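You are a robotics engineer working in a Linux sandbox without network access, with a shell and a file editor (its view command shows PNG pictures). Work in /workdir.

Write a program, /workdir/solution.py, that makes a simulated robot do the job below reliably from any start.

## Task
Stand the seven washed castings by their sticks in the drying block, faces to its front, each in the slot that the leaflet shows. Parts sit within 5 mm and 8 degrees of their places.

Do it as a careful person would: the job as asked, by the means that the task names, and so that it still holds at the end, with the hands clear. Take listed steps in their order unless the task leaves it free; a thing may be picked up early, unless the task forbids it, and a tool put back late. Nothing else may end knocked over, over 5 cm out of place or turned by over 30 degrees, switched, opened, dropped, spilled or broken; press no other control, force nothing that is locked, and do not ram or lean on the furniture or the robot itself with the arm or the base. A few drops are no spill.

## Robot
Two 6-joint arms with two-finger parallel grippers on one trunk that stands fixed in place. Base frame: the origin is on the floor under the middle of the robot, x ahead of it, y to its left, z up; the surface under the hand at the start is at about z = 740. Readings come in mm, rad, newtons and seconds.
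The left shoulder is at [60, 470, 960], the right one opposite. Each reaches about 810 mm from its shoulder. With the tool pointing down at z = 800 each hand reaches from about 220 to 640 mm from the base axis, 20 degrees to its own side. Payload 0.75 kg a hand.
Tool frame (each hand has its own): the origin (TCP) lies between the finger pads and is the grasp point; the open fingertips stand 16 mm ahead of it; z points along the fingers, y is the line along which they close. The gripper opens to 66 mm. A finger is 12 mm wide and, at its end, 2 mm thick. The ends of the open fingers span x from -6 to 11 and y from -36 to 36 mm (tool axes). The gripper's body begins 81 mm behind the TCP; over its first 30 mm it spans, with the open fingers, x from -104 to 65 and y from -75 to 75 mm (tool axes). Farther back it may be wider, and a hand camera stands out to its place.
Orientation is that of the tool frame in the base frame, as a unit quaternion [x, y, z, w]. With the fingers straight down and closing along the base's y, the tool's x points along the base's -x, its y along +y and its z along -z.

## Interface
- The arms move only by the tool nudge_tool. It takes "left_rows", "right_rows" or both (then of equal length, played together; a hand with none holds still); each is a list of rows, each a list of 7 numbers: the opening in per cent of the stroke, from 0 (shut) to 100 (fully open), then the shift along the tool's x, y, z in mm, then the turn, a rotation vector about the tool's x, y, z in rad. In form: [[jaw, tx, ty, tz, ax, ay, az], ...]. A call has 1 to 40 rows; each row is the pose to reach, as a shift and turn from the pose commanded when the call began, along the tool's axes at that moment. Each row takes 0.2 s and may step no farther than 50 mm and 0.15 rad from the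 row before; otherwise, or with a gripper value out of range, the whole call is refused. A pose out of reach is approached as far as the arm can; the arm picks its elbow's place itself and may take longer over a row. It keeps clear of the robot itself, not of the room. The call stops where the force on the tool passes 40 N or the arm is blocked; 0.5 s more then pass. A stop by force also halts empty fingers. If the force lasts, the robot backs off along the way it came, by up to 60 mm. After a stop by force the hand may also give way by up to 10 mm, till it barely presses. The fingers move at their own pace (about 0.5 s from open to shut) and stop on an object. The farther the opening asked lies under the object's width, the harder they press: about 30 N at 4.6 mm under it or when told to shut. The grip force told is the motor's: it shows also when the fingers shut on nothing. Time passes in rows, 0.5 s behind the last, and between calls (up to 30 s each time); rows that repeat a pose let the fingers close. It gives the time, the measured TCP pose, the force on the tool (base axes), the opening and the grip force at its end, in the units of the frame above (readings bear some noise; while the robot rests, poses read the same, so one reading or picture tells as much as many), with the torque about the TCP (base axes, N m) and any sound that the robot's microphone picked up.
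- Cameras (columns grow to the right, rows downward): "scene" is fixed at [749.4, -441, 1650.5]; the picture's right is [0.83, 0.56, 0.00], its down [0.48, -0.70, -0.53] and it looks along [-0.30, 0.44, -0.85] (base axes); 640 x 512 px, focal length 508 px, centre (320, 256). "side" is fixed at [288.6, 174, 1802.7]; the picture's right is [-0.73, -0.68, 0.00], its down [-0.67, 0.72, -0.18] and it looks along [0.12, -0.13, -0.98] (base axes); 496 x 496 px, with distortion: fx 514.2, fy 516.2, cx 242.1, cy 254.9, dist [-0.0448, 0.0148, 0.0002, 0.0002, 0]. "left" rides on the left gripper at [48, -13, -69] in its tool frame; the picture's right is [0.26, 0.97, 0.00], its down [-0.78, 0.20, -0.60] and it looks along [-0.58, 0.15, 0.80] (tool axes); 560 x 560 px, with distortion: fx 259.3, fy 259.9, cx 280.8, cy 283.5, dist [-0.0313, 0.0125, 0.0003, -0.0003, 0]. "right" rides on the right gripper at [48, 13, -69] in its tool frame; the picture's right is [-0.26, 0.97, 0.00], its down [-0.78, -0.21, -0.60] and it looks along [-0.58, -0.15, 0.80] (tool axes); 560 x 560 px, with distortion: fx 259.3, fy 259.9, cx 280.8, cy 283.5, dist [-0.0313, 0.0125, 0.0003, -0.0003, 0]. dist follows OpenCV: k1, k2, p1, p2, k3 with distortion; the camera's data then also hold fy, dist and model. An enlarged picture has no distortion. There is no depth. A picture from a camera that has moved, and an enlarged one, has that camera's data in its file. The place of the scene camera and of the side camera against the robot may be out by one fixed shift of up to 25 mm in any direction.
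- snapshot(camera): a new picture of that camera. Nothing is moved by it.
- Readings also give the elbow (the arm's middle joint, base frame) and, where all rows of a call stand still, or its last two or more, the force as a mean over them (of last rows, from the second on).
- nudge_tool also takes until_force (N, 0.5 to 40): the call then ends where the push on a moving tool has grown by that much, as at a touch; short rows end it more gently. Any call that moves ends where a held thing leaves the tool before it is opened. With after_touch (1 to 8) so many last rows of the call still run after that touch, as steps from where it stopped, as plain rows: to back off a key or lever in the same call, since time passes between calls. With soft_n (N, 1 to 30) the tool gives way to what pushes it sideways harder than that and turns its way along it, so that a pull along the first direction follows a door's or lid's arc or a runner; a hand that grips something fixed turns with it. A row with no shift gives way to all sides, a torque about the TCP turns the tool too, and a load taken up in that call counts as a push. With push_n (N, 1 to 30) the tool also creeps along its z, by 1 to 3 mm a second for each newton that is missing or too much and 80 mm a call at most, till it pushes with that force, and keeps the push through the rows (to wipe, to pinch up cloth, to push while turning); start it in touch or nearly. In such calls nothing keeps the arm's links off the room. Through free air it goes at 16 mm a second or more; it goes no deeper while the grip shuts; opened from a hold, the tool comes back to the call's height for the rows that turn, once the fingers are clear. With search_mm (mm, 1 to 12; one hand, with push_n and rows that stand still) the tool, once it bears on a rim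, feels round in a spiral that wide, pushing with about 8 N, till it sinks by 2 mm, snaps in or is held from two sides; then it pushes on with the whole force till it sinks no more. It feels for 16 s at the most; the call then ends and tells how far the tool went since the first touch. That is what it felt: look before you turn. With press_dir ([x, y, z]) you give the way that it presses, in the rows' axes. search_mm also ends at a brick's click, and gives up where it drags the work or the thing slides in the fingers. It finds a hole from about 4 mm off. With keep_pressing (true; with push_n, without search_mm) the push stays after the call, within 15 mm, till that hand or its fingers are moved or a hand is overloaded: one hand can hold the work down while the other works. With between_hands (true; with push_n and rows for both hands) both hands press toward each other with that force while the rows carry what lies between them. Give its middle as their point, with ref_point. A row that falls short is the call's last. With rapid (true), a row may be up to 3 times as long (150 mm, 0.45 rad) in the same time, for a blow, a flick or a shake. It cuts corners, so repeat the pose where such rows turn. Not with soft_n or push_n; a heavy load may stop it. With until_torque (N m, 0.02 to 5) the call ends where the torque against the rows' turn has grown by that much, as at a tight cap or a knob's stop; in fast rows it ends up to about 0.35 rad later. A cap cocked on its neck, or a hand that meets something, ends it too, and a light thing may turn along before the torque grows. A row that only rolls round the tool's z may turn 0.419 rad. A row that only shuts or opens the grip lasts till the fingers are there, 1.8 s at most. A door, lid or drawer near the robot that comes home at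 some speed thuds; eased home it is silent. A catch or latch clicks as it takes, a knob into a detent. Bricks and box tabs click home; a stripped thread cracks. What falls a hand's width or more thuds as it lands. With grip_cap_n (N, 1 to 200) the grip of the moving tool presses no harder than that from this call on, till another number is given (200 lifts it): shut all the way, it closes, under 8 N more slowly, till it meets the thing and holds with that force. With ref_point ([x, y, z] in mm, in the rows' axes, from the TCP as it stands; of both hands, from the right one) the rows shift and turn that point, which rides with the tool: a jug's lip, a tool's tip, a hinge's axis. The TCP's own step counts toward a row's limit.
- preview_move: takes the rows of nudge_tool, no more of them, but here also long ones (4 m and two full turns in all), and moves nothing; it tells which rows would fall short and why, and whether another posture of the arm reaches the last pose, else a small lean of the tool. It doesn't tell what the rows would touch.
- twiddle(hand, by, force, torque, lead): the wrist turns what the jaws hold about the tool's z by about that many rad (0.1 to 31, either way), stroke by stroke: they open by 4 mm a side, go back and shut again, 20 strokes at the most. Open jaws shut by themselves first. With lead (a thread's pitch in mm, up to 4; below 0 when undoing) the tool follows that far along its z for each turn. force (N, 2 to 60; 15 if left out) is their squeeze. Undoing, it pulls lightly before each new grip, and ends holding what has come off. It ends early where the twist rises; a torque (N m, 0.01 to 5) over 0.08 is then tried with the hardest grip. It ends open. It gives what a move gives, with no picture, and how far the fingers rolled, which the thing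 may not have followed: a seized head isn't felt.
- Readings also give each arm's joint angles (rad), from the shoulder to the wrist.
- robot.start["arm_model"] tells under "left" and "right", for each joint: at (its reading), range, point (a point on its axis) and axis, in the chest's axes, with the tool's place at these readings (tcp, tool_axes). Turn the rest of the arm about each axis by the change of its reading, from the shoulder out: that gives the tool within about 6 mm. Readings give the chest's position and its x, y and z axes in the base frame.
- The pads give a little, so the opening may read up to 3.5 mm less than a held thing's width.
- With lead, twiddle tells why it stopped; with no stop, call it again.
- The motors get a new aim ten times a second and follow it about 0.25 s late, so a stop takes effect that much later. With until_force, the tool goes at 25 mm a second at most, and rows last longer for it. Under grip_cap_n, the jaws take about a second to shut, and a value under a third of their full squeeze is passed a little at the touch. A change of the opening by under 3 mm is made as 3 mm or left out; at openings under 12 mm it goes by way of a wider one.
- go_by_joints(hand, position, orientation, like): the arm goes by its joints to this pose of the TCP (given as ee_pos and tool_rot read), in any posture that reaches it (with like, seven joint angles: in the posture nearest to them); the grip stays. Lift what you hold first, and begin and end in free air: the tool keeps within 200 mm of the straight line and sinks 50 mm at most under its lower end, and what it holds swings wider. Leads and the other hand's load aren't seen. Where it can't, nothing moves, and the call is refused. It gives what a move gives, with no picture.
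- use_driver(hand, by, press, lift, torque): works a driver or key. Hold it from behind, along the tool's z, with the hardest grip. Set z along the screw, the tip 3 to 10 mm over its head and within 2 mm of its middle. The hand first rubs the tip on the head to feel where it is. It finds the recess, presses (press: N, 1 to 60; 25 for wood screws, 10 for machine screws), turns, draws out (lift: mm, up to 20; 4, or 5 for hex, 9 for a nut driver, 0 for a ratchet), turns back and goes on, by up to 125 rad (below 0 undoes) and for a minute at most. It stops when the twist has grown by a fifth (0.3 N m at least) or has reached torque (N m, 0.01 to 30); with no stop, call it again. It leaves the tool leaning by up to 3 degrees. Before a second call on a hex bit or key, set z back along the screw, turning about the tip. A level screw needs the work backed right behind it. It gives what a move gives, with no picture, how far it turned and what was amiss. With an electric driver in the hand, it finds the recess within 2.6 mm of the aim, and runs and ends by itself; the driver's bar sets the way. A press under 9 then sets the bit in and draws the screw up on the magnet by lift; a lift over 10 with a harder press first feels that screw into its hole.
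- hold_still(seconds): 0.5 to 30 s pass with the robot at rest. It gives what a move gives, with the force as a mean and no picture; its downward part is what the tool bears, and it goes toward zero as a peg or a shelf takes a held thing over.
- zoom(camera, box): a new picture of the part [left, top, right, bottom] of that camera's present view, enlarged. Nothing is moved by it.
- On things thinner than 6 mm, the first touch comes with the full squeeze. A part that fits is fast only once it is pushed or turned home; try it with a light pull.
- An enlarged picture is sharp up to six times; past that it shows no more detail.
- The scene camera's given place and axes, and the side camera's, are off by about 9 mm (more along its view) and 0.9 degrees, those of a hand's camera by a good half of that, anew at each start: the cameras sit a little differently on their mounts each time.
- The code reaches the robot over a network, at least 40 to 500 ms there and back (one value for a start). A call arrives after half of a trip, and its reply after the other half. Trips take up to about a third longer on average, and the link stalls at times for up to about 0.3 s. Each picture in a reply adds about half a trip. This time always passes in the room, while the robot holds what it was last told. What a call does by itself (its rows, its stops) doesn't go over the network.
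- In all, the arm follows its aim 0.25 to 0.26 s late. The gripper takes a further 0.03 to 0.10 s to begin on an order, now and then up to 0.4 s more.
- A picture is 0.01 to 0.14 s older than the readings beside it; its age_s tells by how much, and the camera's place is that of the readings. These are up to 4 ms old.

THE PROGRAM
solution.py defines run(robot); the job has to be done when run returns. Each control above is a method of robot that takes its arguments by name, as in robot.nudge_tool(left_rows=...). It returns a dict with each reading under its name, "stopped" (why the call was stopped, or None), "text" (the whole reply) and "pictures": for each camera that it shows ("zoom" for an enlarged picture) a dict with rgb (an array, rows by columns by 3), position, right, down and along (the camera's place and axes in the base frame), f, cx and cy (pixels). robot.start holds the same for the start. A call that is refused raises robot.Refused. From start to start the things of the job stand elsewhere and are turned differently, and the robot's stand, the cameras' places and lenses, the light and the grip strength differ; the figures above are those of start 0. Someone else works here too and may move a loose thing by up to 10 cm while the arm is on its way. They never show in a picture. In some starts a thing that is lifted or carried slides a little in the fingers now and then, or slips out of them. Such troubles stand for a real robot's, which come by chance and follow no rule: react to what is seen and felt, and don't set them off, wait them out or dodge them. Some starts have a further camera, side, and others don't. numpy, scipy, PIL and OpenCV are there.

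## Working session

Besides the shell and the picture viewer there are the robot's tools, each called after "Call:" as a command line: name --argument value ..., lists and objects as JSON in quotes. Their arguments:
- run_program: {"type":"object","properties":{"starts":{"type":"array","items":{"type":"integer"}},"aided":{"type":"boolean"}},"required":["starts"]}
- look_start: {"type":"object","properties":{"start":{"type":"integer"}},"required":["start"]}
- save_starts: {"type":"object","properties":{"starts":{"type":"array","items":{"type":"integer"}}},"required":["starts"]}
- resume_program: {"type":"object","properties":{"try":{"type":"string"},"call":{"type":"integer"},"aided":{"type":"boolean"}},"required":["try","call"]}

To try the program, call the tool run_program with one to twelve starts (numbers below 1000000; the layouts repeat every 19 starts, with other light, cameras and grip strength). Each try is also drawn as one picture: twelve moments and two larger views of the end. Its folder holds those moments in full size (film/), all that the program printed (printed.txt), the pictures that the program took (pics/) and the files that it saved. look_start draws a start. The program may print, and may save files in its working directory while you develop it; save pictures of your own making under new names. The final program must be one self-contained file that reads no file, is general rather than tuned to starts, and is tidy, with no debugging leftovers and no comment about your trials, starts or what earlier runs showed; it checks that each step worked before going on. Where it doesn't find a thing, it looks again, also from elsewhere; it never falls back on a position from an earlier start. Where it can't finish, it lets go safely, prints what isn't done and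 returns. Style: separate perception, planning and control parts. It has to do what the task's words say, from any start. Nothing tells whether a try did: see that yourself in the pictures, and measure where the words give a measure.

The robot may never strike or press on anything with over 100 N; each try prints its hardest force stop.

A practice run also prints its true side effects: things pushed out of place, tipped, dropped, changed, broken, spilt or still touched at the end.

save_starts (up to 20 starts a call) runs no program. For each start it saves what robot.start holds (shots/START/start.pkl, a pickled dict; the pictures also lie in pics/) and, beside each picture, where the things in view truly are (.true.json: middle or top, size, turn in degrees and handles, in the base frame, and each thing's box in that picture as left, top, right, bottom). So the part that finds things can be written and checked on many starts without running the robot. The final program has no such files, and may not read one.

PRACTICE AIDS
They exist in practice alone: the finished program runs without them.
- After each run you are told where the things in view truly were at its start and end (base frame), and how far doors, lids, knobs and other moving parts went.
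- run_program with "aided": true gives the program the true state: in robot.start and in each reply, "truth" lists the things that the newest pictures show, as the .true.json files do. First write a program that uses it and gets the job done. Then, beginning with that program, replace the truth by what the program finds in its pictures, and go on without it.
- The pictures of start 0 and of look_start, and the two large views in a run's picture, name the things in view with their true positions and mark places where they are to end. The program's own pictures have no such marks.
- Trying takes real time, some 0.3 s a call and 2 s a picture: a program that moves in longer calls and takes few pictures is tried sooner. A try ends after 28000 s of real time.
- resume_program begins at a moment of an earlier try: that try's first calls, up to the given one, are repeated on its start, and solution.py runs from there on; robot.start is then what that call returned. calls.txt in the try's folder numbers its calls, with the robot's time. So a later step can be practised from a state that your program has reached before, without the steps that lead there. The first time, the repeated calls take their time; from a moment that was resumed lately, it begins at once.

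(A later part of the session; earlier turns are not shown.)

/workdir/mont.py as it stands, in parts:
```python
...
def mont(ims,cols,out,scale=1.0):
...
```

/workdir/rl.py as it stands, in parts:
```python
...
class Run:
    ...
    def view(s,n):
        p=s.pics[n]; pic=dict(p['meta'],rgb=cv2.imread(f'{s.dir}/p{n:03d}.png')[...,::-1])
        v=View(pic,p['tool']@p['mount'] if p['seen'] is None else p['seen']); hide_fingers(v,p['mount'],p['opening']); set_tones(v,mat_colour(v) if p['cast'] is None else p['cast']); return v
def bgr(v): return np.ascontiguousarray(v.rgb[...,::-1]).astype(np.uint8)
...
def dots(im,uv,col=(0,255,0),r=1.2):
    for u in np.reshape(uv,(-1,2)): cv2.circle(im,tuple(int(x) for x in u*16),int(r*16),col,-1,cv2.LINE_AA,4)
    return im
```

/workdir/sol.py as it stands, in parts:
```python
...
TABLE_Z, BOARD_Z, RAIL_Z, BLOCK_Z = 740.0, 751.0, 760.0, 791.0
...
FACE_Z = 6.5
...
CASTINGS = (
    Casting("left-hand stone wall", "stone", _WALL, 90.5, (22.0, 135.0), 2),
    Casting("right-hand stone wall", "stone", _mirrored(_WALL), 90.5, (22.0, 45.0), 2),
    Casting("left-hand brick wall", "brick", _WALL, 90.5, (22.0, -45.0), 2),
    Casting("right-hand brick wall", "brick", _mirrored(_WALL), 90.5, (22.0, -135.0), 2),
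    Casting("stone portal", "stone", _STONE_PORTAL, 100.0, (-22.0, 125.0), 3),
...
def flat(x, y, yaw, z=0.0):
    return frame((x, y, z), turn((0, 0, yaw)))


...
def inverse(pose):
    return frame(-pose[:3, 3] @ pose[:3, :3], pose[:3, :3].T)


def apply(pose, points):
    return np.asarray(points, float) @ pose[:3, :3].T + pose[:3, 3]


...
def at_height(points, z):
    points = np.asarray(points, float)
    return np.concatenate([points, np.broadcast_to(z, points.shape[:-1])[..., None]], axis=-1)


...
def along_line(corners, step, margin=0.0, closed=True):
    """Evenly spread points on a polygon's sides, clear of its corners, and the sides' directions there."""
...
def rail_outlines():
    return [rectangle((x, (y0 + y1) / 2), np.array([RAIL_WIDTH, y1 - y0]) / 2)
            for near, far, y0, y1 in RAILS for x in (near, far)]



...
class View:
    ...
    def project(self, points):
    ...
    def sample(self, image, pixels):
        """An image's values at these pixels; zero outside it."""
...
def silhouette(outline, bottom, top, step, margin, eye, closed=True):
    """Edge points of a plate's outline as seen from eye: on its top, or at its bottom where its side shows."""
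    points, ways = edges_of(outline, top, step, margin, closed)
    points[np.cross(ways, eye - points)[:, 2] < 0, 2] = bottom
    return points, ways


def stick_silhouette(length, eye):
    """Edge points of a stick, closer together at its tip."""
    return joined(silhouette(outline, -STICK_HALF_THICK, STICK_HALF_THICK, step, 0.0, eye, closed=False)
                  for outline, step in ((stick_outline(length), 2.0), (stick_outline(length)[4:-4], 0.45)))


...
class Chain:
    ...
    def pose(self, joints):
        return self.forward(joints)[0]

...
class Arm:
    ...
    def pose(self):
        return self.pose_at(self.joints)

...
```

```bash
cd /workdir && cat src/60_arm.py src/70_job.py dev.py build.py
```

```text
# ======================================================================================================
# Control
# ======================================================================================================

PLAY = np.array([7.0, 32.0, 17.0, 10.0, 11.0, 8.0]) / 1000
PICTURE_SIZE = 560


class Trouble(Exception):
    """A step that didn't work."""


class Arm:
    """One arm with its hand and camera.

    Its readings are some degrees off, so it keeps an estimate of the base's place in the world and of each joint's
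    offset, which every look at the mat or the block improves.  Its joints stick, so each is led by its play.
    """

    def __init__(self, robot, side):
        self.robot, self.side = robot, side
        self.sign = 1 if side == "left" else -1
        self.chain = Chain(robot.start["arm_model"][side], robot.start["chest position"])
        self.joints = np.array(robot.start[f"{side}_joint angles"])[Chain.USED]
        self.read(robot.start)
        self.aim, self.lead = self.joints, np.zeros(6)
        self.jaws = self.opening
        self.lens = View(robot.start["pictures"][side], np.eye(4))
        self.told_mount = inverse(self.chain.pose(self.joints)) @ picture_pose(robot.start["pictures"][side])
        self.mount = self.told_mount
        self.cast = None
        self.state = np.r_[-420.0, np.zeros(9)]
        self.doubt = np.diag(np.r_[60, 60, 3, np.array([3, 1.5, 2, 2, 3, 2, 2]) * DEG] ** 2)

    # ---- where the arm is ----

    def read(self, reply):
        told = frame(reply[f"{self.side}_ee_pos"], Rotation.from_quat(reply[f"{self.side}_tool_rot"]).as_matrix())
        self.joints = self.chain.polish(told, np.array(reply[f"{self.side}_joint angles"])[Chain.USED])
        self.opening, self.force = reply[f"{self.side}_opening"], np.array(reply[f"{self.side}_contact_force"])

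    def base(self, state=None):
        x, y, z, yaw = (self.state if state is None else state)[:4]
        return flat(x, y, yaw, z)

    def pose_at(self, joints, state=None):
        state = self.state if state is None else state
        return self.base(state) @ self.chain.pose(joints + state[4:])

    def pose(self):
        return self.pose_at(self.joints)

    def solve(self, pose):
        """The joint readings at which the tool is at this pose, or None."""
        joints = self.chain.solve(inverse(self.base()) @ pose)
        return None if joints is None else joints - self.state[4:]

    def spare_reach(self, pose):
        return self.chain.spare_reach(inverse(self.base()) @ pose)

    def camera_slopes(self, state):
        camera = self.pose_at(self.joints, state) @ self.mount
        return camera, derivative(lambda s: difference(self.pose_at(self.joints, s) @ self.mount, camera), state,
                                  np.r_[np.full(3, 0.1), np.full(7, 1e-4)])

    def camera_doubt(self):
        slopes = self.camera_slopes(self.state)[1]
        return slopes @ self.doubt @ slopes.T

    def learn(self, seen, noise):
        """Take in a measured pose of the camera, unless it is beyond belief."""
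        state = self.state
        for _ in range(3):
            camera, slopes = self.camera_slopes(state)
            surprise = difference(seen, camera) + slopes @ (state - self.state)
            firmness = np.linalg.inv(slopes @ self.doubt @ slopes.T + noise)
            gain = self.doubt @ slopes.T @ firmness
            state = self.state + gain @ surprise
        trace("learn", self.side, (surprise * [1, 1, 1, 57.3, 57.3, 57.3]).round(2), round(surprise @ firmness @ surprise), (np.sqrt(np.diag(noise)) * [1, 1, 1, 57.3, 57.3, 57.3]).round(2))
        trace("fix", self.side, self.joints, seen, noise, self.lead.copy(), self.mount)
        if surprise @ firmness @ surprise > 400:
            return False
        self.state, self.doubt = state, self.doubt - gain @ slopes @ self.doubt
        return True

    # ---- looking ----

    def box_around(self, points, margin=12):
        """The square part of the camera's picture that shows these points of the world."""
        pixels = np.clip(self.lens.at(self.pose() @ self.mount).project(points), 0, PICTURE_SIZE)
        size = np.clip(np.ptp(pixels, axis=0).max() + 2 * margin, 94, PICTURE_SIZE)
        corner = np.clip((pixels.min(axis=0) + pixels.max(axis=0) - size) / 2, 0, PICTURE_SIZE - size)
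        return [int(value) for value in (*corner, *(corner + size))]

    def picture(self, box=None):
        if box is None:
            picture = self.robot.snapshot(camera=self.side)["pictures"][self.side]
        else:
            picture = self.robot.zoom(camera=self.side, box=box)["pictures"]["zoom"]
        self.joints = self.chain.polish(picture_pose(picture) @ inverse(self.told_mount), self.joints)
        trace("picture", self, picture)
        return picture

    def look(self, box=None):
        view = View(self.picture(box), self.pose() @ self.mount)
        hide_fingers(view, self.mount, self.opening)
        set_tones(view, mat_colour(view) if self.cast is None else self.cast)
        return view

    def placed(self, view):
        """A view taken where the arm stands, at the camera's pose as it is now estimated."""
        return view.at(self.pose() @ self.mount)

    def fix_on_mat(self, view):
        """Learn where the arm is from a view of the mat."""
        found = locate_on_board(view, 4 + 1.5 * np.sqrt(np.diag(self.camera_doubt())[:2].max()))
        return found is not None and self.learn(found[0], found[1] + spread_of(0.1, 0.03 * DEG))

    # ---- moving ----

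    def play(self, aims, **options):
        """Command these joint aims, one a row.  Gives why the robot stopped, if it did."""
        for first in range(0, len(aims), 40):
            start = inverse(self.chain.pose(self.aim))
            steps = [start @ self.chain.pose(aim) for aim in aims[first:first + 40]]
            rows = [[float(value) for value in (100 * self.jaws / FULL_OPENING, *step[:3, 3], *turn_vector(step[:3, :3]))]
                    for step in steps]
            reply = self.robot.nudge_tool(**{f"{self.side}_rows": rows}, **options)
            self.aim = aims[first:first + 40][-1]
            self.read(reply)
            trace("play", self, reply)
            if reply["stopped"]:
                self.aim = self.joints
                return reply["stopped"]
        return None

    def command(self, aims, lead):
        """Play these aims, keep count of where each joint stands in its play, and complain of a stop."""
        before, aim_before = self.joints, self.aim
        stopped = self.play(aims)
        moved = self.joints - before
        slack = np.clip(self.lead + self.aim - aim_before - moved, -PLAY / 2, PLAY / 2)
        self.lead = slack if lead is None else np.where(np.abs(moved) > 0.008, lead, slack)
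        self.doubt = self.doubt + np.diag(np.r_[np.zeros(4), (0.7 * DEG) ** 2 * np.abs(moved) + (0.02 * DEG) ** 2])
        if stopped:
            raise Trouble(f"the {self.side} arm was stopped: {stopped}")

    def follow(self, path, pace):
        """Go along a path of joint readings, at most pace mm a row, each joint led by its play."""
        before = self.joints
        path = paced(self.chain, [before, *path], pace)
        lead, aims = self.lead, []
        for index, (previous, joints) in enumerate(zip([before, *path], path)):
            ahead = path[min(index + 2, len(path) - 1)] - previous
            lead = lead + (np.sign(ahead) * PLAY / 2 - lead) * np.clip(np.abs(path[-1] - before) / 0.006 - 0.3, 0, 1)
            aims.append(self.aim + joints - before + lead - self.lead)
        self.command(aims + aims[-1:], lead)

    def travel(self, poses, pace=30.0):
        """Go through these poses by the joints."""
        path = [self.solve(pose) for pose in poses]
        if any(joints is None for joints in path):
            raise Trouble(f"the {self.side} arm can't reach that far")
        self.follow(path, pace)

    def slide(self, *poses, pace=10.0):
        """Go straight through these poses."""
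        self.travel(line_between(self.pose(), *poses), pace)

    def creep(self, change, point):
        """Move the aim by a small change of pose about a point of the tool.  The joints' play may swallow it."""
        goal = self.solve(nudged(self.pose() @ frame(point), change) @ frame(-point))
        if goal is None:
            raise Trouble(f"the {self.side} arm can't reach that far")
        self.command([self.aim + goal - self.joints] * 2, None)

    def steer(self, goal, point, tolerance):
        """Creep till a point of the tool is within tolerance (x, y, z) of where it is at the goal."""
        for _ in range(16):
            error = difference(goal @ frame(point), self.pose() @ frame(point))
            trace("steer", error[:3], error[3:] / DEG)
            if (np.abs(error[:3]) < tolerance).all():
                return True
            self.creep(np.r_[np.clip(error[:3], -3, 3), 0.5 * error[3:]], point)
        return False

    def holds_something(self):
        return self.jaws == 0 and self.opening > 0.5

    def set_jaws(self, opening, rows=1):
        self.jaws = opening
        self.play([self.aim] * rows)

    def jump(self, pose):
        """Go by the joints to a pose of the base frame, in free air.  This also makes the robot's aim known."""
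        joints = self.chain.solve(pose)
        before = self.joints
        self.read(self.robot.go_by_joints(hand=self.side, position=pose[:3, 3].tolist(),
                                          orientation=Rotation.from_matrix(pose[:3, :3]).as_quat().tolist(),
                                          like=np.insert(joints, 2, 0.0).tolist()))
        self.aim, self.lead = joints, np.clip(joints - before, -PLAY / 2, PLAY / 2)


# ======================================================================================================
# The job
# ======================================================================================================

FINGER_BOX, MAT_BOX, PICK_BOX = [120, 110, 440, 430], [130, 0, 430, 300], [110, 20, 450, 360]
EDGE_GRIP = (7.0, 11.5)


class Job:
    def __init__(self, robot):
        self.arms = [Arm(robot, side) for side in ("left", "right")]
        self.scene = Scene(None, {})

    # ---- getting to know the arms and the board ----

    def prepare(self):
        """Find each camera's place on its hand, and each arm's place at the board."""
        for arm in self.arms:
            arm.jump(pointing((360, arm.sign * 380, 970), -20 * DEG))
        for arm in self.arms:
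            views, openings = [], []
            for opening in (44, FULL_OPENING):
                arm.set_jaws(opening, 2)
                views.append(View(arm.picture(FINGER_BOX), arm.told_mount))
                openings.append(arm.opening)
            arm.mount = locate_mount(views, openings)
            trace("mount", arm.mount[:3, 3])
            arm.follow([arm.chain.solve(pointing((370, arm.sign * 240, 950), 5 * DEG))], 30)
            view = arm.look(MAT_BOX)
            arm.cast = mat_colour(view)
            arm.fix_on_mat(view)
            self.park(arm)

    def park(self, arm):
        goal = arm.base() @ pointing((340, arm.sign * 400, 970))
        if np.linalg.norm(difference(goal, arm.pose())[:3]) > 30:
            self.go(arm, goal)

    def go(self, arm, goal, load=()):
        """Go to a pose by a way that is clear of the things."""
        if self.scene.block is None:
            return arm.slide(goal, pace=30)
        line = route(arm, goal, hand_pieces(FULL_OPENING if arm.jaws > GRIP_OPENING else GRIP_OPENING) + list(load), self.scene.obstacles)
        if line is None:
            raise Trouble(f"the {arm.side} arm finds no clear way")
        arm.travel(line)

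    def survey(self):
        """Look the board over, and note where the block is and where the castings lie."""
        views = []
        for arm in self.arms:
            arm.jaws = FULL_OPENING
            for y in (380, 230, 80):
                while arm.spare_reach(pointing((-50, arm.sign * y, 940), 5 * DEG)) < 10:
                    y += 20
                self.go(arm, pointing((-50, arm.sign * y, 940), 5 * DEG))
                arm.fix_on_mat(arm.look(MAT_BOX))
                views.append(arm.look())
            self.park(arm)
        block = find_block(views, (0, 0), np.array([200, 300]), np.arange(-20, 21, 2) * DEG)
        trace("block", block[:2, 3], yaw_of(block) / DEG)
        stood = {casting: standing(block, casting) for casting in self.scene.done}
        views = [without_things(view, [apply(pose, np.vstack(casting_points(casting))) for casting, pose in stood.items()]) for view in views]
        lying = find_castings(views, [casting for casting in CASTINGS if casting not in stood])
        self.scene = Scene(block, {**lying, **stood}, self.scene.done)

    # ---- taking a casting ----

    def take(self, move):
        """Pinch the stick and lift the casting.  Gives the casting's pose in the tool frame."""
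        arm, casting, pose = move.arm, move.casting, self.scene.poses[move.casting]
        arm.jaws = GRIP_OPENING
        self.go(arm, backed(move.tool(pose), HOVER))
        views = []
        for height in (45, 14):
            arm.slide(backed(move.tool(pose), height), pace=15)
            view = arm.look(PICK_BOX)
            arm.fix_on_mat(view)
            views.append(arm.placed(view))
            pose = fit_casting(views, casting, pose)
            if pose is None:
                raise Trouble(f"the {casting.name} isn't where it was")
        arm.slide(raised(move.tool(pose), 2), pace=5)
        arm.steer(move.tool(pose), PAD, (1.5, 1.0, 1.0))
        arm.set_jaws(0, 3)
        if not EDGE_GRIP[0] < arm.opening < EDGE_GRIP[1]:
            raise Trouble(f"the fingers missed the {casting.name}'s stick")
        tool = arm.pose()
        held = between_pads(inverse(tool) @ pose)
        self.scene = self.scene.without(casting)
        arm.slide(backed(tool, 18), pace=6)
        arm.slide(backed(tool, HOVER), pace=20)
        return self.check_hold(arm, held)

    def check_hold(self, arm, held):
        """Look how the stick lies in the fingers now."""
        if not arm.holds_something():
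            raise Trouble("the casting fell")
        view = arm.look(arm.box_around(apply(arm.pose() @ held, [(-6, 0, 0), (gripped_at(held), 0, 0)]))).at(arm.mount)
        found = fit_held(view, held, HOLD_DOUBT, (2.5, 1.2, 0.6, 0.3))
        if found is None:
            view = arm.look().at(arm.mount)
            found = search_held(view, held)
            trace("EVENT moved in hand", None if found is None else (gripped_at(found), lean_of(found) / DEG))
            if found is None:
                return moved_about(held, gripped_at(held), np.r_[0, 0, 0, 0, 85 * DEG, 0])
            finer = fit_held(view, found, HOLD_DOUBT, (2.5, 1.2, 0.6))
            found = found if finer is None else finer
        return found

    # ---- putting it down ----

    def lay_down(self, arm, casting, held, rest):
        """Lay the casting on the rails."""
        way = way_down(self.scene, self.arms, arm, casting, held, rest)
        if way is None:
            raise Trouble(f"there is no place to lay the {casting.name} down")
        rest, tool = way
        trace("lay down", rest[:3, 3], lean_of(held) / DEG, lean_of(inverse(tool) @ rest) / DEG)
        self.go(arm, backed(tool, HOVER), [load_piece(casting, held)])
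        arm.fix_on_mat(arm.look(MAT_BOX))
        arm.slide(raised(tool, 45), pace=15)
        arm.slide(raised(tool, 4), pace=6)
        arm.steer(raised(tool, 0.5), PAD, (2.0, 2.0, 1.2))
        arm.set_jaws(GRIP_OPENING, 2)
        self.scene = self.scene.with_pose(casting, rest)
        arm.slide(backed(tool, 18), backed(tool, HOVER), pace=15)

    def aim_at_slot(self, arm, casting, held, wide):
        """Look at the stick and the slot, and learn where both are.  Gives the casting's pose in the tool frame."""
        block = self.scene.block
        marks = apply(block, at_height([np.add(casting.slot, (-9, -12)), np.add(dot_of(casting), (-9, 9))], BLOCK_Z))
        view = arm.look(None if wide else arm.box_around(np.vstack([marks, apply(arm.pose() @ held, [(gripped_at(held) - 8, 0, 0)])])))
        found = fit_held(view.at(arm.mount), held, HOLD_DOUBT, (2.5, 1.2, 0.6, 0.3))
        if found is None:
            raise Trouble(f"the {casting.name} has moved in the fingers")
        shaft = apply(arm.pose() @ found, at_height(rectangle((35, 0), np.array([36, STICK_HALF_WIDTH + 1])), 0.0))
        fix = locate_at_block(without_things(view, [shaft]), block, arm.camera_doubt())
        if fix is None or not arm.learn(fix[0], fix[1] + spread_of(0.05, 0.02 * DEG)):
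            raise Trouble("the block isn't where it was")
        return held if wide else found

    def sink(self, arm, casting, held):
        """Push the stick down from just over its slot.  Gives whether it went in."""
        tip = held[:3, 3]
        lag, height = 0.0, apply(arm.pose(), tip)[2] - BLOCK_Z
        while height > 1.5 - SLOT_DEPTH:
            error = difference(standing(self.scene.block, casting, height), arm.pose() @ held)
            step = 2.0 if height > -5 else min(5.0, height + SLOT_DEPTH + 0.5)
            arm.creep(np.r_[np.clip(error[:2], -1.5, 1.5) * (height > -2), -step, 0, 0, 0], tip)
            before, height = height, apply(arm.pose(), tip)[2] - BLOCK_Z
            lag = max(0.0, lag + step - (before - height))
            trace("sink", round(height, 1), round(lag, 1), error[:2], error[3:] / DEG)
            if arm.force[2] > (7 if height > -4 else 12):
                break
        arm.creep(np.r_[0, 0, max(0.0, arm.force[2] - 2) / 0.6, 0, 0, 0], tip)
        return height < 5 - SLOT_DEPTH

    def stand(self, arm, casting, held):
        """Stand the casting in its slot and let go."""
        def tool(*stage):
            return standing(self.scene.block, casting, *stage) @ inverse(held)

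        self.go(arm, tool(*FIRST_LOOK), [load_piece(casting, held)])
        self.aim_at_slot(arm, casting, held, wide=True)
        for attempt in range(4):
            arm.slide(tool(16), tool(9), pace=8)
            held = self.aim_at_slot(arm, casting, held, wide=False)
            arm.steer(tool(3.5), held[:3, 3], (0.5, 1.2, 1.5))
            if self.sink(arm, casting, held):
                break
            trace("EVENT stall")
            arm.look()
            arm.slide(raised(arm.pose(), BLOCK_Z + 16 - apply(arm.pose(), held[:3, 3])[2]), pace=5)
        else:
            raise Trouble(f"the {casting.name}'s stick doesn't go into its slot")
        view = arm.look(arm.box_around(apply(standing(self.scene.block, casting), [(12, -15, 0), (12, 32, 0), (50, 0, 0)])))
        fix = locate_at_block(without_things(view, [apply(arm.pose() @ held, at_height(rectangle((50, 0), np.array([25, 6])), 0.0))]), self.scene.block, arm.camera_doubt())
        if fix is not None:
            trace("in slot", apply(inverse(standing(self.scene.block, casting)) @ arm.pose() @ held, [(0, 0, 0), (20, 0, 0)]).ravel(),
                  apply(inverse(standing(self.scene.block, casting)) @ fix[0] @ inverse(arm.mount) @ held, [(0, 0, 0), (20, 0, 0)]).ravel())
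        if fit_shaft(view, arm.pose() @ held, SLOT_DEPTH + 2, gripped_at(held) - 4) is None:
            raise Trouble(f"the {casting.name}'s stick isn't in its slot")
        arm.set_jaws(GRIP_OPENING, 2)
        self.scene = self.scene.with_standing(casting)
        arm.slide(arm.pose() @ frame((0, 0, -30)), pace=8)
        arm.jaws = 50
        arm.slide(nudged(arm.pose(), np.r_[-25, 0, 10, 0, 0, 0]), pace=15)
        fit_standing(arm.look(), casting, standing(self.scene.block, casting))
        arm.jaws = GRIP_OPENING

    # ---- the whole ----

    def carry_out(self, move):
        arm, casting = move.arm, move.casting
        trace("MOVE", CASTINGS.index(casting), arm.side, move.along, round(move.lean / DEG), None if move.rest is None else move.rest[:2, 3])
        for other in self.arms:
            if other is not arm:
                self.park(other)
        held = self.take(move)
        if move.rest is None and can_stand(self.scene, arm, casting, held):
            self.stand(arm, casting, held)
        else:
            self.lay_down(arm, casting, held, move.rest)

    def run(self):
        self.prepare()
        self.survey()
        for _ in range(12):
            if not self.scene.due():
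                break
            move = next_move(self.scene, self.arms)
            if move is None:
                break
            try:
                self.carry_out(move)
            except Trouble as trouble:
                trace("EVENT", trouble)
                if move.arm.holds_something() and move.casting not in self.scene.poses:
                    move.arm.look()
                    break
                move.arm.set_jaws(GRIP_OPENING)
                move.arm.slide(raised(move.arm.pose(), 40))
                self.park(move.arm)
                self.survey()
        for arm in self.arms:
            self.park(arm)
        for casting in CASTINGS:
            if casting not in self.scene.done:
                print(f"Not done: the {casting.name} doesn't stand in its slot.")


def run(robot):
    Job(robot).run()


# ---- development hooks ----
import pickle as _pickle, time as _time
np.set_printoptions(suppress=True, linewidth=220, precision=2)
_LOG, _TXT, _N = [], open("log.txt", "w"), [0]


def trace(*w):
    if w[0] == "picture":
        arm, p = w[1], w[2]; _N[0] += 1
        cv2.imwrite(f"p{_N[0]:03d}.png", p["rgb"][..., ::-1])
        _LOG.append(("picture", _N[0], arm.side, {k: v for k, v in p.items() if k != "rgb"}, arm.pose(), arm.mount, arm.opening, arm.cast, arm.joints, arm.camera_doubt()))
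        print(f"  [p{_N[0]:03d} {arm.side} f={p['f']:.0f} tcp {arm.pose()[:3, 3].round(1)}]", file=_TXT)
    elif w[0] == "play":
        arm, r = w[1], w[2]; h = arm.side
        print(f"  t={r['t']} {h} tcp {arm.pose()[:3, 3].round(1)} o {arm.opening} F {r[h + '_contact_force']} e {(1e3 * (arm.joints - arm.aim)).round().astype(int)} {r['stopped'] or ''} {r.get('sound') or r.get('sounds') or ''}", file=_TXT)
        _LOG.append(("play", h, {k: v for k, v in r.items() if k != "pictures"}, arm.aim, arm.joints, arm.lead))
    elif w[0] in ("fix", "follow", "keep"):
        _LOG.append(w)
    else:
        print(*w, file=_TXT)
        if str(w[0]).startswith("EVENT"): print(_N[0], *w)
    _TXT.flush()


_run = run


def run(robot):
    try:
        _run(robot)
    finally:
        _pickle.dump(_LOG, open("log.pkl", "wb"))
import glob,sys
src=''.join(open(f).read() for f in sorted(glob.glob('/workdir/src/*.py'))).rstrip('\n')+'\n'
open('/workdir/sol.py','w').write(src)
if len(sys.argv)>1:
    open('/workdir/solution.py','w').write(src+''.join('\n'+open(a).read() for a in sys.argv[1:] if a!='final'))
```

```bash
cd /workdir && ls; ls runs; ls runs/012_start1 | head -80; cat lg.sh rl.py t1.py t2.py t3.py mont.py
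```

```text
build.py
dev.py
exp1.py
explib.py
geo.py
grid.py
kin.py
layouts.json
lg.sh
mont.py
ov.py
pics
poses11.py
rl.py
runs
shots
sol.py
solution.py
src
start0
t1.py
t2.py
t3.py
t_avg.py
t_avg2.py
t_blk.py
t_board.py
t_col.py
t_dbg.py
t_find.py
t_fing.py
t_mount.py
t_plan.py
v
002_start11
003_start11
004_start11
005_start11
006_start0
006_start1
006_start2
006_start3
006_start4
006_start5
006_start6
006_start7
006_start8
006_start9
007_start10
007_start11
007_start12
007_start13
007_start14
007_start15
007_start16
007_start17
007_start18
008_start11
009_start0
009_start1
009_start11
009_start2
010_start0
011_start4
012_start1
012_start2
012_start4
calls.txt
film
film.png
log.pkl
log.txt
p001.png
p002.png
p003.png
p004.png
p005.png
p006.png
p007.png
p008.png
p009.png
p010.png
p011.png
p012.png
p013.png
p014.png
p015.png
p016.png
p017.png
p018.png
p019.png
p020.png
p021.png
p022.png
p023.png
p024.png
p025.png
p026.png
p027.png
p028.png
p029.png
p030.png
p031.png
p032.png
p033.png
p034.png
p035.png
p036.png
p037.png
p038.png
p039.png
p040.png
p041.png
p042.png
p043.png
p044.png
p045.png
p046.png
p047.png
p048.png
p049.png
p050.png
p051.png
p052.png
p053.png
p054.png
p055.png
p056.png
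p057.png
p058.png
p059.png
p060.png
p061.png
p062.png
p063.png
p064.png
p065.png
p066.png
p067.png
p068.png
p069.png
p070.png
p071.png
p072.png
p073.png
p074.png
p075.png
#!/bin/bash
# lg.sh run from to : log between pictures
sed -n "/\[p$(printf %03d $2) /,/\[p$(printf %03d $3) /p" runs/$1/log.txt | cut -c1-${4:-140}
import pickle,cv2,numpy as np, sol
from sol import *
from mont import mont
np.set_printoptions(suppress=True,linewidth=200,precision=2)
class Run:
    def __init__(s,name):
        s.dir='/workdir/runs/'+name; s.log=pickle.load(open(s.dir+'/log.pkl','rb')); s.pics={}
        for k,e in enumerate(s.log):
            if e[0]=='picture':
                nxt=s.log[k+1] if k+1<len(s.log) else ('',)
                s.pics[e[1]]=dict(side=e[2],meta=e[3],tool=e[4],mount=e[5],opening=e[6],cast=e[7],joints=e[8],doubt=e[9],seen=nxt[3] if nxt[0]=='fix' else None)
    def view(s,n):
        p=s.pics[n]; pic=dict(p['meta'],rgb=cv2.imread(f'{s.dir}/p{n:03d}.png')[...,::-1])
        v=View(pic,p['tool']@p['mount'] if p['seen'] is None else p['seen']); hide_fingers(v,p['mount'],p['opening']); set_tones(v,mat_colour(v) if p['cast'] is None else p['cast']); return v
def bgr(v): return np.ascontiguousarray(v.rgb[...,::-1]).astype(np.uint8)
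def grey(a): return np.repeat((np.clip(a,0,1)*255).astype(np.uint8)[...,None],3,2)
def dots(im,uv,col=(0,255,0),r=1.2):
    for u in np.reshape(uv,(-1,2)): cv2.circle(im,tuple(int(x) for x in u*16),int(r*16),col,-1,cv2.LINE_AA,4)
    return im
from rl import *
import sol
sol.trace=lambda *w: print('  ',*w)
TIPS=[(-113,-85),(-57,-405),(-113,125),(-113,20),(-57,395),(-57,265),(-57,-277)]
for name in ('011_start4','009_start1','009_start2'):
  R=Run(name); cnt=0
  for n,p in R.pics.items():
    if abs(p['meta']['f']-425)<12 and cnt<7:
        k=np.argmin([abs(t[1]-p['tool'][1,3]) for t in TIPS]); cnt+=1
        print(name,n,k,end=''); fit_casting([R.view(n)],CASTINGS[k],flat(TIPS[k][0]+2,TIPS[k][1]-2,.03,761))
from rl import *
import sys
R=Run(sys.argv[1]); a,b=int(sys.argv[2]),int(sys.argv[3]); on=False; prev=None
for e in R.log:
    if e[0]=='picture': on=a<=e[1]<b
    if e[0]=='play':
        aim,q=e[3],e[4]
        if on and prev is not None: print(' | '.join(f'{1e3*x:5.0f}{1e3*y:5.0f}{1e3*z:4.0f}' for x,y,z in zip(aim-prev[0],q-prev[1],q-aim)),e[2][e[1]+'_contact_force'][2])
        prev=(aim,q)
from rl import *
import sys,glob
np.set_printoptions(precision=1)
st=pickle.load(open('shots/0/start.pkl','rb'))
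ch={h:Chain(st['arm_model'][h],st['chest position']) for h in ('left','right')}
def load(c,q):
    T,P,A=c.forward(q); hand=T[:3,3]-130*T[:3,2]
    m=[(hand,1.0,6),((P[2]+P[4])/2,0.9,3),((P[1]+P[2])/2,0.8,2)]
    return np.array([sum(w*np.cross(p-P[j],(0,0,-1))@A[j] for p,w,n in m if j<n) for j in range(6)])/1000
rows=[]
for name in sys.argv[1:]:
    R=Run(name.split('/')[-1]); prev={}; L=[e for e in R.log if e[0]=='play']
    for k,e in enumerate(L):
        h=e[1]; nxt=next((x for x in L[k+1:] if x[1]==h),None)
        if h in prev and nxt is not None and abs(e[2][h+'_contact_force'][2])<4 and not e[2]['stopped']:
            dq=e[4]-prev[h][4]; ld=load(ch[h],e[4])
            for j in range(6):
                if abs(dq[j])>0.02 and np.sign(nxt[5][j])==np.sign(dq[j]): rows.append((j,np.sign(dq[j]),ld[j],1e3*(e[4][j]-e[3][j]),hash(name+h)%1000,abs(dq[j])))
        prev[h]=e
rows=np.array(rows)
for j in range(6):
    for s in (1,-1):
        r=rows[(rows[:,0]==j)&(rows[:,1]==s)]; A=np.c_[np.ones(len(r)),r[:,2]] if j else np.ones((len(r),1))
        c=np.linalg.lstsq(A,r[:,3],rcond=None)[0]; res=r[:,3]-A@c
        print(j+1,s,len(r),'coef',c,'load',np.percentile(r[:,2],[5,95])*100,'rms',res.std().round(1),'per arm',np.array([res[r[:,4]==g].mean() for g in np.unique(r[:,4])]))
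import sys,cv2,numpy as np
def mont(ims,cols,out,scale=1.0):
    ims=[cv2.imread(i) if isinstance(i,str) else i for i in ims]
    h=max(i.shape[0] for i in ims); w=max(i.shape[1] for i in ims)
    P=[]
    for i in ims:
        p=np.zeros((h,w,3),np.uint8); p[:i.shape[0],:i.shape[1]]=i; P.append(p)
    while len(P)%cols: P.append(P[0]*0)
    m=np.vstack([np.hstack(P[k:k+cols]) for k in range(0,len(P),cols)])
    if scale!=1: m=cv2.resize(m,None,fx=scale,fy=scale,interpolation=cv2.INTER_AREA if scale<1 else cv2.INTER_CUBIC)
    cv2.imwrite(out,m)
if __name__=='__main__':
    mont(sys.argv[4:],int(sys.argv[2]),sys.argv[1],float(sys.argv[3]))
```

View /workdir/start0/pics/000_scene.png

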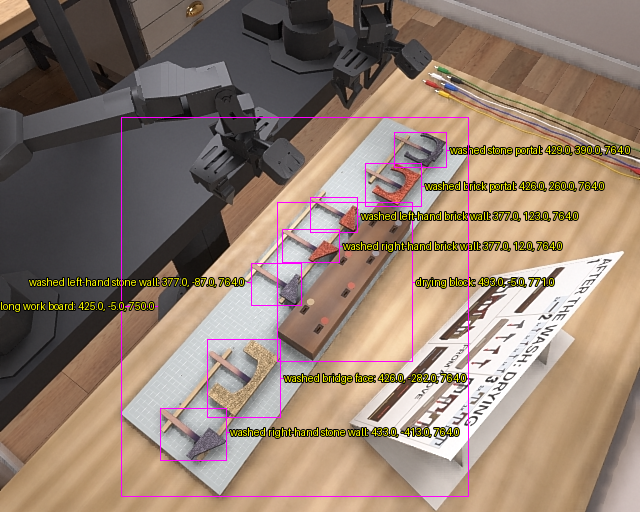

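```bash
cd /workdir && grep -n "fit casting\|MOVE\|EVENT" runs/012_start1/log.txt | head -20 | cut -c1-200; ./lg.sh 012_start1 18 24 200
```

```text
55:MOVE 3 right 50 21 None
60:fit casting [-110.6   20.9  773.3] [-1.8  8.5 -0.6] [array([0.35, 0.87]), array([0.95, 0.87])]
61:EVENT the right arm can't reach that far
101:MOVE 3 right 50 21 None
106:fit casting [-110.6   21.   773.2] [-1.8  8.5 -0.6] [array([0.85, 0.87]), array([1.  , 0.87])]
107:EVENT the right arm can't reach that far
147:MOVE 3 right 50 25 None
152:fit casting [-110.4   21.   773. ] [-1.5  8.5 -0.5] [array([0.94, 0.83]), array([1.  , 0.84])]
153:EVENT the right arm can't reach that far
193:MOVE 3 right 50 25 None
198:fit casting [-110.2   21.1  773.1] [-2.   8.8 -0.5] [array([1.  , 0.82]), array([1.  , 0.83])]
199:EVENT the right arm can't reach that far
239:MOVE 3 right 50 25 None
244:fit casting [-110.2   20.9  773.1] [-1.9  8.8 -0.5] [array([1.  , 0.82]), array([1.  , 0.84])]
245:EVENT the right arm can't reach that far
285:MOVE 3 right 50 25 None
290:fit casting [-110.2   21.   773. ] [-1.6  8.7 -0.6] [array([0.88, 0.83]), array([1.  , 0.83])]
291:EVENT the right arm can't reach that far
331:MOVE 3 right 50 21 None
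336:fit casting [-110.7   21.   774.2] [-1.6  8.8 -0.6] [array([0.21, 0.87]), array([0.73, 0.88])]
  [p018 right f=259 tcp [-50.1 -82.6 941.8]]
  t=49.7 right tcp [ -87.  -346.3  972.9] o 66.0 F [5.0, 2.2, 0.3] e [13 23  1  0  0 13]  
match block 0.54033506
block shares [0.9  1.   0.97 0.88 0.92 0.98 1.   1.   1.   0.94 1.   0.98 0.99]
block [68.23  0.07] 0.05125361454715724
match right-hand stone wall 0.74 [ -56.29 -405.29] 0
match brick portal 0.74 [-57.09 263.91] 0
match right-hand brick wall 0.77 [-112.29   20.71] 0
match left-hand stone wall 0.76 [-112.29  -85.29] 0
match stone portal 0.64 [-56.32 394.68] 0
match bridge face 0.77 [ -56.22 -277.22] 0
match left-hand brick wall 0.77 [-112.29  124.71] 0
MOVE 3 right 50 21 None
  t=64.6 right tcp [-105.6   19.9  873.6] o 23.7 F [-4.8, -7.2, -0.2] e [  0   0  23  -6 -11  -5]  
  t=66.8 right tcp [-67.8  18.7 813. ] o 23.7 F [-6.0, -6.2, 0.8] e [ 0  9 11  2  6 -2]  
  [p019 right f=419 tcp [-67.7  18.4 813. ]]
learn right [-1.09  2.97  0.42 -0.4  -0.45  0.07] 1 [2.28 1.2  0.45 0.4  0.9  0.1 ]
fit casting [-110.6   20.9  773.3] [-1.8  8.5 -0.6] [array([0.35, 0.87]), array([0.95, 0.87])]
EVENT the right arm can't reach that far
  t=68.3 right tcp [-67.8  20.9 813.9] o 23.7 F [-5.3, -4.4, 0.3] e [ 0  9 10  1  6 -1]  
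  t=70.3 right tcp [-69.   18.4 846.9] o 23.7 F [-1.0, 0.4, -2.7] e [ -1  47  24  -1 -11  -3]  
  t=75.0 right tcp [ -86.8 -344.4  975. ] o 23.7 F [4.5, 0.6, 0.0] e [  9  23  12  -1 -15  13]  
  t=77.0 left tcp [-48.5 375.4 937. ] o 66.0 F [-4.3, 2.0, -0.7] e [-4  4 10  0 -7 -4]  
  [p020 left f=475 tcp [-48.4 375.4 937.2]]
learn left [ 1.47 -1.14 -1.11  0.    0.04  0.08] 0 [1.39 1.72 0.6  0.35 0.3  0.08]
  [p021 left f=259 tcp [-46.9 374.3 936.1]]
  t=80.0 left tcp [-52.8 231.3 940.1] o 66.0 F [-3.8, 4.0, -1.0] e [-2  0 16  1 -1 -5]  
  [p022 left f=475 tcp [-53.1 231.7 940.5]]
learn left [-0.11  0.06  0.34  0.05 -0.1  -0.03] 0 [1.71 1.39 0.6  0.27 0.37 0.07]
  [p023 left f=259 tcp [-52.9 231.8 941.1]]
  t=83.7 left tcp [-49.3  79.5 936.3] o 66.0 F [-6.3, 8.0, -1.6] e [-2  9  8 -3  1 -6]  
  [p024 left f=475 tcp [-49.1  79.7 936.4]]
```

```bash
cd /workdir && cat > t4.py <<'E'
from rl import *
import sys
TIPS=[(-113,-85),(-57,-405),(-113,125),(-113,20),(-57,395),(-57,265),(-57,-277)]
R=Run(sys.argv[1]); ims=[]
for n in map(int,sys.argv[3:]):
    k=int(sys.argv[2]); v=R.view(n); c=CASTINGS[k]; pose=flat(*TIPS[k],0,761); im=bgr(v)
    eye=apply(inverse(pose),v.pose[:3,3])
    dots(im,v.project(apply(pose,silhouette(c.outline,1,FACE_Z,3,.8,eye)[0])))
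    dots(im,v.project(apply(pose,stick_silhouette(60,eye)[0])),(0,0,255))
    for o in rail_outlines(): dots(im,v.project(at_height(along_line(o,3)[0],RAIL_Z)),(255,0,0))
    im[v.clear<.5]//=2
    ims.append(im)
mont(ims,len(ims),'v/o.png',1.5 if len(ims)==1 else 1)
E
python t4.py 012_start1 3 19
```

```text
(no output)
```

View /workdir/v/o.png

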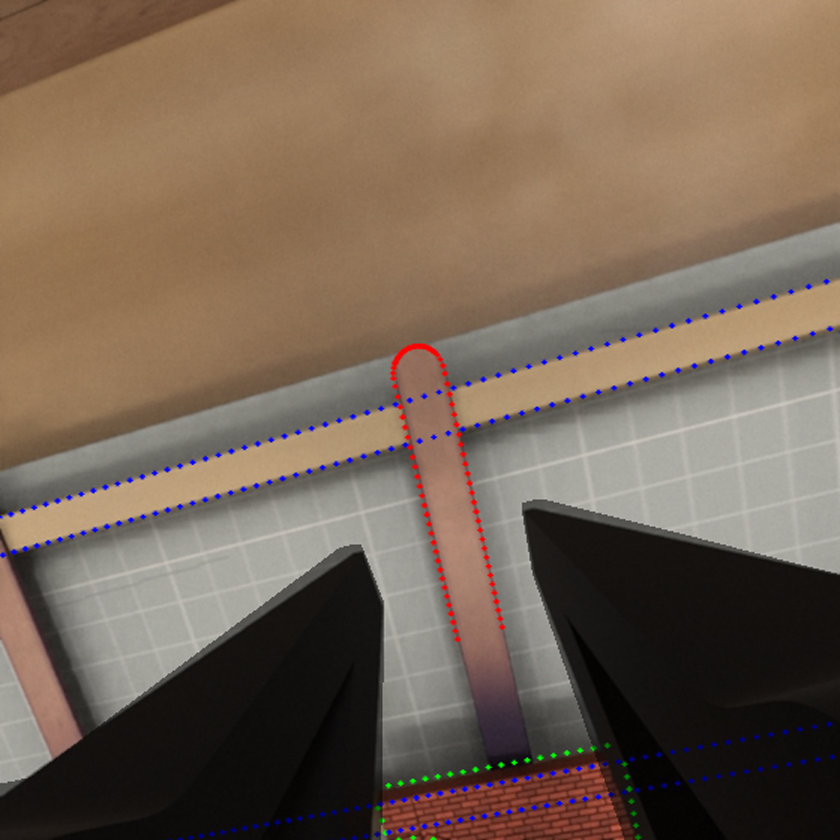

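```bash
cd /workdir && cat > t5.py <<'E'
from rl import *
import sys
TIPS=[(-113,-85),(-57,-405),(-113,125),(-113,20),(-57,395),(-57,265),(-57,-277)]
def ortho(v,pose,z,x0,x1,y0,y1,s=8):
    xs,ys=np.meshgrid(np.arange(x0,x1,1/s),np.arange(y1,y0,-1/s))
    P=apply(pose,np.stack([xs,ys,np.full_like(xs,z)],-1))
    im=np.ascontiguousarray(v.sample(v.rgb,v.project(P))[...,::-1]).astype(np.uint8)
    for y in (-5,5): im[int((y1-y)*s),::6]=(0,255,0)
    for x in (0,50,90,92): im[::6,int((x-x0)*s)]=(0,255,0)
    return im
ims=[]
for a in sys.argv[1:]:
    name,k,n=a.split(':'); R=Run(name); v=R.view(int(n))
    ims.append(ortho(v,flat(*TIPS[int(k)],0,761),1,-6,110,-12,12))
mont(ims,1,'v/o.png')
E
grep -n "f=4[12]" runs/011_start4/log.txt | head -12; python t5.py 012_start1:3:19 $(grep "f=4[12]" runs/011_start4/log.txt | head -2 | sed 's/.*\[p0*\([0-9]*\) .*/011_start4:2:\1/')
```

```text
58:  [p019 right f=419 tcp [ -13.5 -406.8  812.9]]
62:  [p020 right f=419 tcp [  -1.2 -404.3  783. ]]
191:  [p028 left f=419 tcp [-71.8 124.3 831.2]]
194:  [p029 left f=419 tcp [-53.9 126.  797.3]]
239:  [p042 left f=419 tcp [-74.3 125.  830.8]]
242:  [p043 left f=419 tcp [-47.7 122.6 797.3]]
287:  [p056 left f=419 tcp [-72.1 124.5 832.6]]
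290:  [p057 left f=419 tcp [-51.9 124.5 796.2]]
334:  [p070 left f=419 tcp [-73.1 124.8 830.4]]
337:  [p071 left f=419 tcp [-46.7 123.4 796.3]]
382:  [p084 left f=419 tcp [-72.6 123.6 830.7]]
385:  [p085 left f=419 tcp [-50.5 126.3 795.2]]
```

View /workdir/v/o.png

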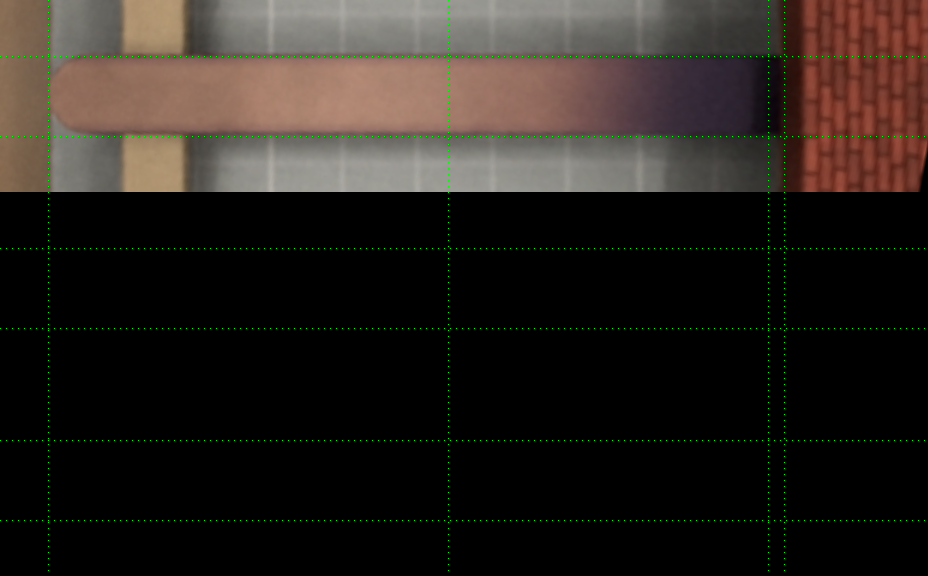

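```bash
cd /workdir && grep -n "^sink\|^steer\|stall\|^held\|in slot" runs/011_start4/log.txt | cut -c1-110 | sed -n 1,75p
```

```text
66:steer [-0.37 -0.64 -1.83] [-0.21  0.01 -0.16]
68:steer [ 0.18 -0.25 -0.06] [-0.22 -0.11 -0.18]
73:held [-0.15  0.36 -0.07  0.54 -0.35 -0.38] [0.97 0.9 ]
76:held [-0.28 -0.09 -0.5   0.25 -0.57  0.03] [0.94 1.  ]
82:held [-0.33 -0.07 -0.27  0.41 -0.61  0.01] [0.97 1.  ]
86:steer [-2.03 -2.93 -5.46] [-0.44  0.79 -0.85]
88:steer [-1.32 -2.98 -5.99] [-0.45  0.78 -0.65]
90:steer [ 0.18  0.59 -2.89] [-0.1   0.28 -0.15]
92:steer [0.99 1.7  1.38] [ 0.25  0.12 -0.09]
94:steer [ 0.91 -0.1   1.09] [ 0.   -0.02 -0.08]
96:steer [ 0.78 -0.4   0.85] [ 0.16 -0.01 -0.09]
98:steer [ 0.57 -0.48  0.74] [ 0.16 -0.01 -0.09]
100:steer [ 0.39 -0.53  0.76] [ 0.23 -0.01 -0.18]
102:sink 2.6 1.7 [ 0.39 -0.53] [ 0.23 -0.01 -0.18]
104:sink 1.9 3.1 [ 0.45 -0.35] [ 0.17 -0.11 -0.08]
106:sink 0.8 3.9 [-0.3  -0.26] [-0.15  0.02 -0.05]
108:sink 0.5 5.6 [-0.3  -0.05] [-0.22  0.01  0.04]
110:sink 0.3 7.4 [-0.45 -0.27] [-0.31  0.   -0.03]
112:sink -0.7 8.4 [-0.7  -0.57] [-0.47  0.09 -0.02]
114:sink -1.2 10.0 [-0.79 -0.23] [-0.54  0.24  0.05]
116:sink -1.4 11.8 [-1.31 -0.1 ] [-0.56  0.57  0.01]
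117:EVENT stall
122:held [-0.03 -0.05 -0.2   0.39 -0.68 -0.62] [0.94 1.  ]
126:steer [ -3.14  -5.11 -13.51] [-1.58  1.46 -0.71]
128:steer [ -1.91  -4.51 -13.23] [-1.46  1.18 -0.54]
130:steer [  0.2   -1.87 -10.48] [-0.81  0.4  -0.21]
132:steer [  0.96   0.34 -10.41] [-0.28  0.27  0.02]
134:steer [  0.95   0.25 -10.62] [-0.28  0.27  0.02]
136:steer [  1.08   0.03 -10.9 ] [-0.37  0.27 -0.05]
138:steer [  0.49  -3.98 -16.4 ] [-0.96  0.12 -0.04]
140:steer [ -1.13  -3.04 -16.43] [-0.91  0.22  0.12]
142:steer [  0.4    0.38 -10.74] [-0.19 -0.07 -0.03]
144:steer [ 0.15  0.32 -8.41] [-0.09 -0.11 -0.42]
146:steer [-0.12  2.19 -6.27] [ 0.22 -0.   -0.1 ]
148:steer [-0.93  0.17 -3.44] [0.15 0.17 0.01]
150:steer [-1.23  0.43 -1.6 ] [0.25 0.02 0.08]
152:steer [-1.49 -0.42 -1.6 ] [-0.45  0.15  0.28]
154:steer [-1.34 -0.95 -1.58] [-0.59  0.32  0.47]
156:steer [ 0.09 -0.4   0.16] [-0.45  0.3   0.4 ]
158:sink 1.9 0.4 [ 0.09 -0.4 ] [-0.45  0.3   0.4 ]
160:sink 0.5 1.0 [ 0.86 -0.51] [-0.32  0.13  0.2 ]
162:sink -0.0 2.5 [ 1.06 -0.45] [-0.35  0.1   0.01]
164:sink -0.2 4.4 [ 0.93 -1.1 ] [-0.45  0.19 -0.07]
166:sink -3.7 2.9 [ 0.35 -1.7 ] [-0.51  0.32 -0.41]
168:sink -4.2 4.3 [-1.3   0.71] [-0.47  0.28 -0.31]
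170:sink -5.8 4.7 [-1.27  0.53] [-0.63  0.27 -0.28]
172:sink -11.3 4.2 [-1.39  0.01] [-0.79  0.35 -0.28]
174:sink -16.2 4.4 [-1.4  -0.19] [-0.74  0.37 -0.42]
176:sink -19.8 5.7 [-0.83 -0.11] [-0.78  0.32 -0.64]
178:sink -24.5 6.1 [-1.   -0.29] [-0.94  0.39 -0.66]
```

```bash
cd /workdir && python t2.py 011_start4 23 24 2>&1 | head -40; python t2.py 012_start4 23 25 2>&1 | head -40
```

```text
Traceback (most recent call last):
  File "/workdir/t2.py", line 7, in <module>
    aim,q=e[3],e[4]
          ~^^^
IndexError: tuple index out of range
    2    0  -3 |    13    8   0 |   -11   -1  27 |    -8   -3   8 |     9   -1  -4 |     7    5   5 1.8
    3    2  -4 |    14   22   7 |   -13  -22  18 |    -8  -10   6 |     9    5  -8 |     6    2   1 1.9
    2    1  -5 |    -6    1  14 |    10   -2   6 |    -4    1  11 |     6    2 -12 |     7    0  -6 -0.4
    1    4  -2 |    -6    0  20 |    11    5   0 |    -5   -7   8 |     5   13  -4 |     7   12  -1 -0.1
   -1    0  -1 |    -1   -0  22 |    -2    1   3 |     2   -1   6 |    -0   -0  -3 |    -5    1   5 0.2
   -1    0  -0 |    -1   -1  22 |    -3    2   9 |     2   -3   2 |    -0    0  -3 |    -6   -5   6 0.8
   -1    0   1 |     0    1  23 |    -7   -4  12 |     4    4   2 |     0    3  -1 |    -5   -8   3 -0.2
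   -1   -0   1 |     1   -0  22 |    -6   -6  12 |     2    6   6 |    -1    0   0 |    -1   -6  -1 0.4
   -1    0   3 |     0    0  22 |     1   -3   8 |    -3    1  10 |    -2    0   3 |     5   -0  -6 0.1
   -2   -3   1 |    -1   -0  22 |     6    0   3 |    -4   -1  13 |    -3   -4   2 |     7    8  -6 0.2
    1    0   0 |    -2    1  25 |     9   -0  -7 |    -4    0  17 |    -1    1   3 |     6    2 -10 -0.2
    1   -1  -2 |    -3   -3  25 |     8   18   3 |    -4  -14   7 |    -1   -4   0 |     4   10  -4 -0.9
    3    2  -3 |     1    2  25 |   -10   -3  10 |     7    1   2 |     4    2  -2 |    -8   -4   0 -0.1
    1    3  -2 |     0    0  25 |    -8   -1  17 |     6    4  -0 |     3    2  -3 |    -6    2   8 -0.3
   -2    0   0 |    -1    0  26 |    -7  -13  11 |     3    4   1 |     0    1  -2 |    -8  -14   2 0.2
   -2   -0   2 |    -2    1  29 |    10   -2  -1 |    -3    1   5 |    -3    1   3 |     9   -0  -7 0.5
   -2   -2   1 |    -2   -0  31 |    11    6  -7 |    -5    1  11 |    -4   -5   2 |    10   11  -6 -0.7
   -0   -1   1 |    -0   -3  28 |     8   19   4 |    -4   -9   6 |    -3   -5  -0 |     8   16   2 -1.5
    0   -0   1 |    10    1  19 |   -13   -1  16 |     2    0   5 |     1    0  -2 |    -3   -1   5 0.5
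    0   -0   0 |     9    3  13 |   -12   -9  19 |     1    0   3 |     1    3  -0 |    -3   -1   7 1.3
    1   -0  -1 |     3   -1   9 |     0   -5  13 |    -2   -0   5 |    -0   -2  -2 |     4   -0   2 1.3
    1    0  -1 |    -4    1  14 |    16   -2  -5 |    -6   -3   8 |    -3    1   2 |    13    8  -3 1.4
    1    1  -2 |    -5   -1  18 |    17   20  -3 |    -6   -8   6 |    -3   -0   4 |    14   18   1 1.5
    1    0  -2 |     8   -0  11 |    -8    2   8 |     1   -5   1 |     1   -1   3 |    -1    2   5 2.2
    1    0  -4 |     8    1   4 |    -9   -2  15 |     1    1   0 |     1    0   2 |    -1   -1   4 2.2
    1   -0  -5 |     7    7   4 |    -7  -13  10 |     0    2   2 |     1   -1   0 |     0   -5  -1 2.4
    0    0  -5 |     4    1   1 |    -1   -1  10 |    -2    0   4 |    -1    0   1 |     3   -0  -4 3.4
    0   -0  -5 |     4    8   4 |    -1   -0  10 |    -2   -5   0 |    -1    0   2 |     3    8  -0 1.9
    0   -0  -5 |    10   14   9 |    -3   -8   5 |    -4   -0   4 |    -2    1   6 |     8    3  -5 2.9
    0   -0  -5 |    10   10   9 |    -3   -5   4 |    -4   -2   6 |    -2   -1   7 |     8   10  -2 2.3
    0    0  -5 |    11    9   7 |    -4    2   9 |    -4   -6   3 |    -2   -5   4 |     7   12   2 2.6
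    0    0  -5 |     6    9   9 |    -2   -9   2 |    -2   -1   4 |    -1    1   6 |     4   -3  -5 4.3
   -0    0  -5 |    -8    1  18 |     3   -1  -2 |     3    0   2 |     1    1   5 |    -6   -3  -3 2.3
    0    3  -2 |     0   -1  17 |     0    2   1 |     0    5   6 |     0   -4   1 |     0    1  -2 0.0
   45   47  -1 |   -82  -48  51 |    93   90  -3 |     1    1   7 |    41   36  -4 |    43   37  -8 -2.5
   43   41  -3 |   -51  -50  53 |    70   67  -6 |     9    6   4 |    31   29  -6 |    32   31  -9 -3.9
```

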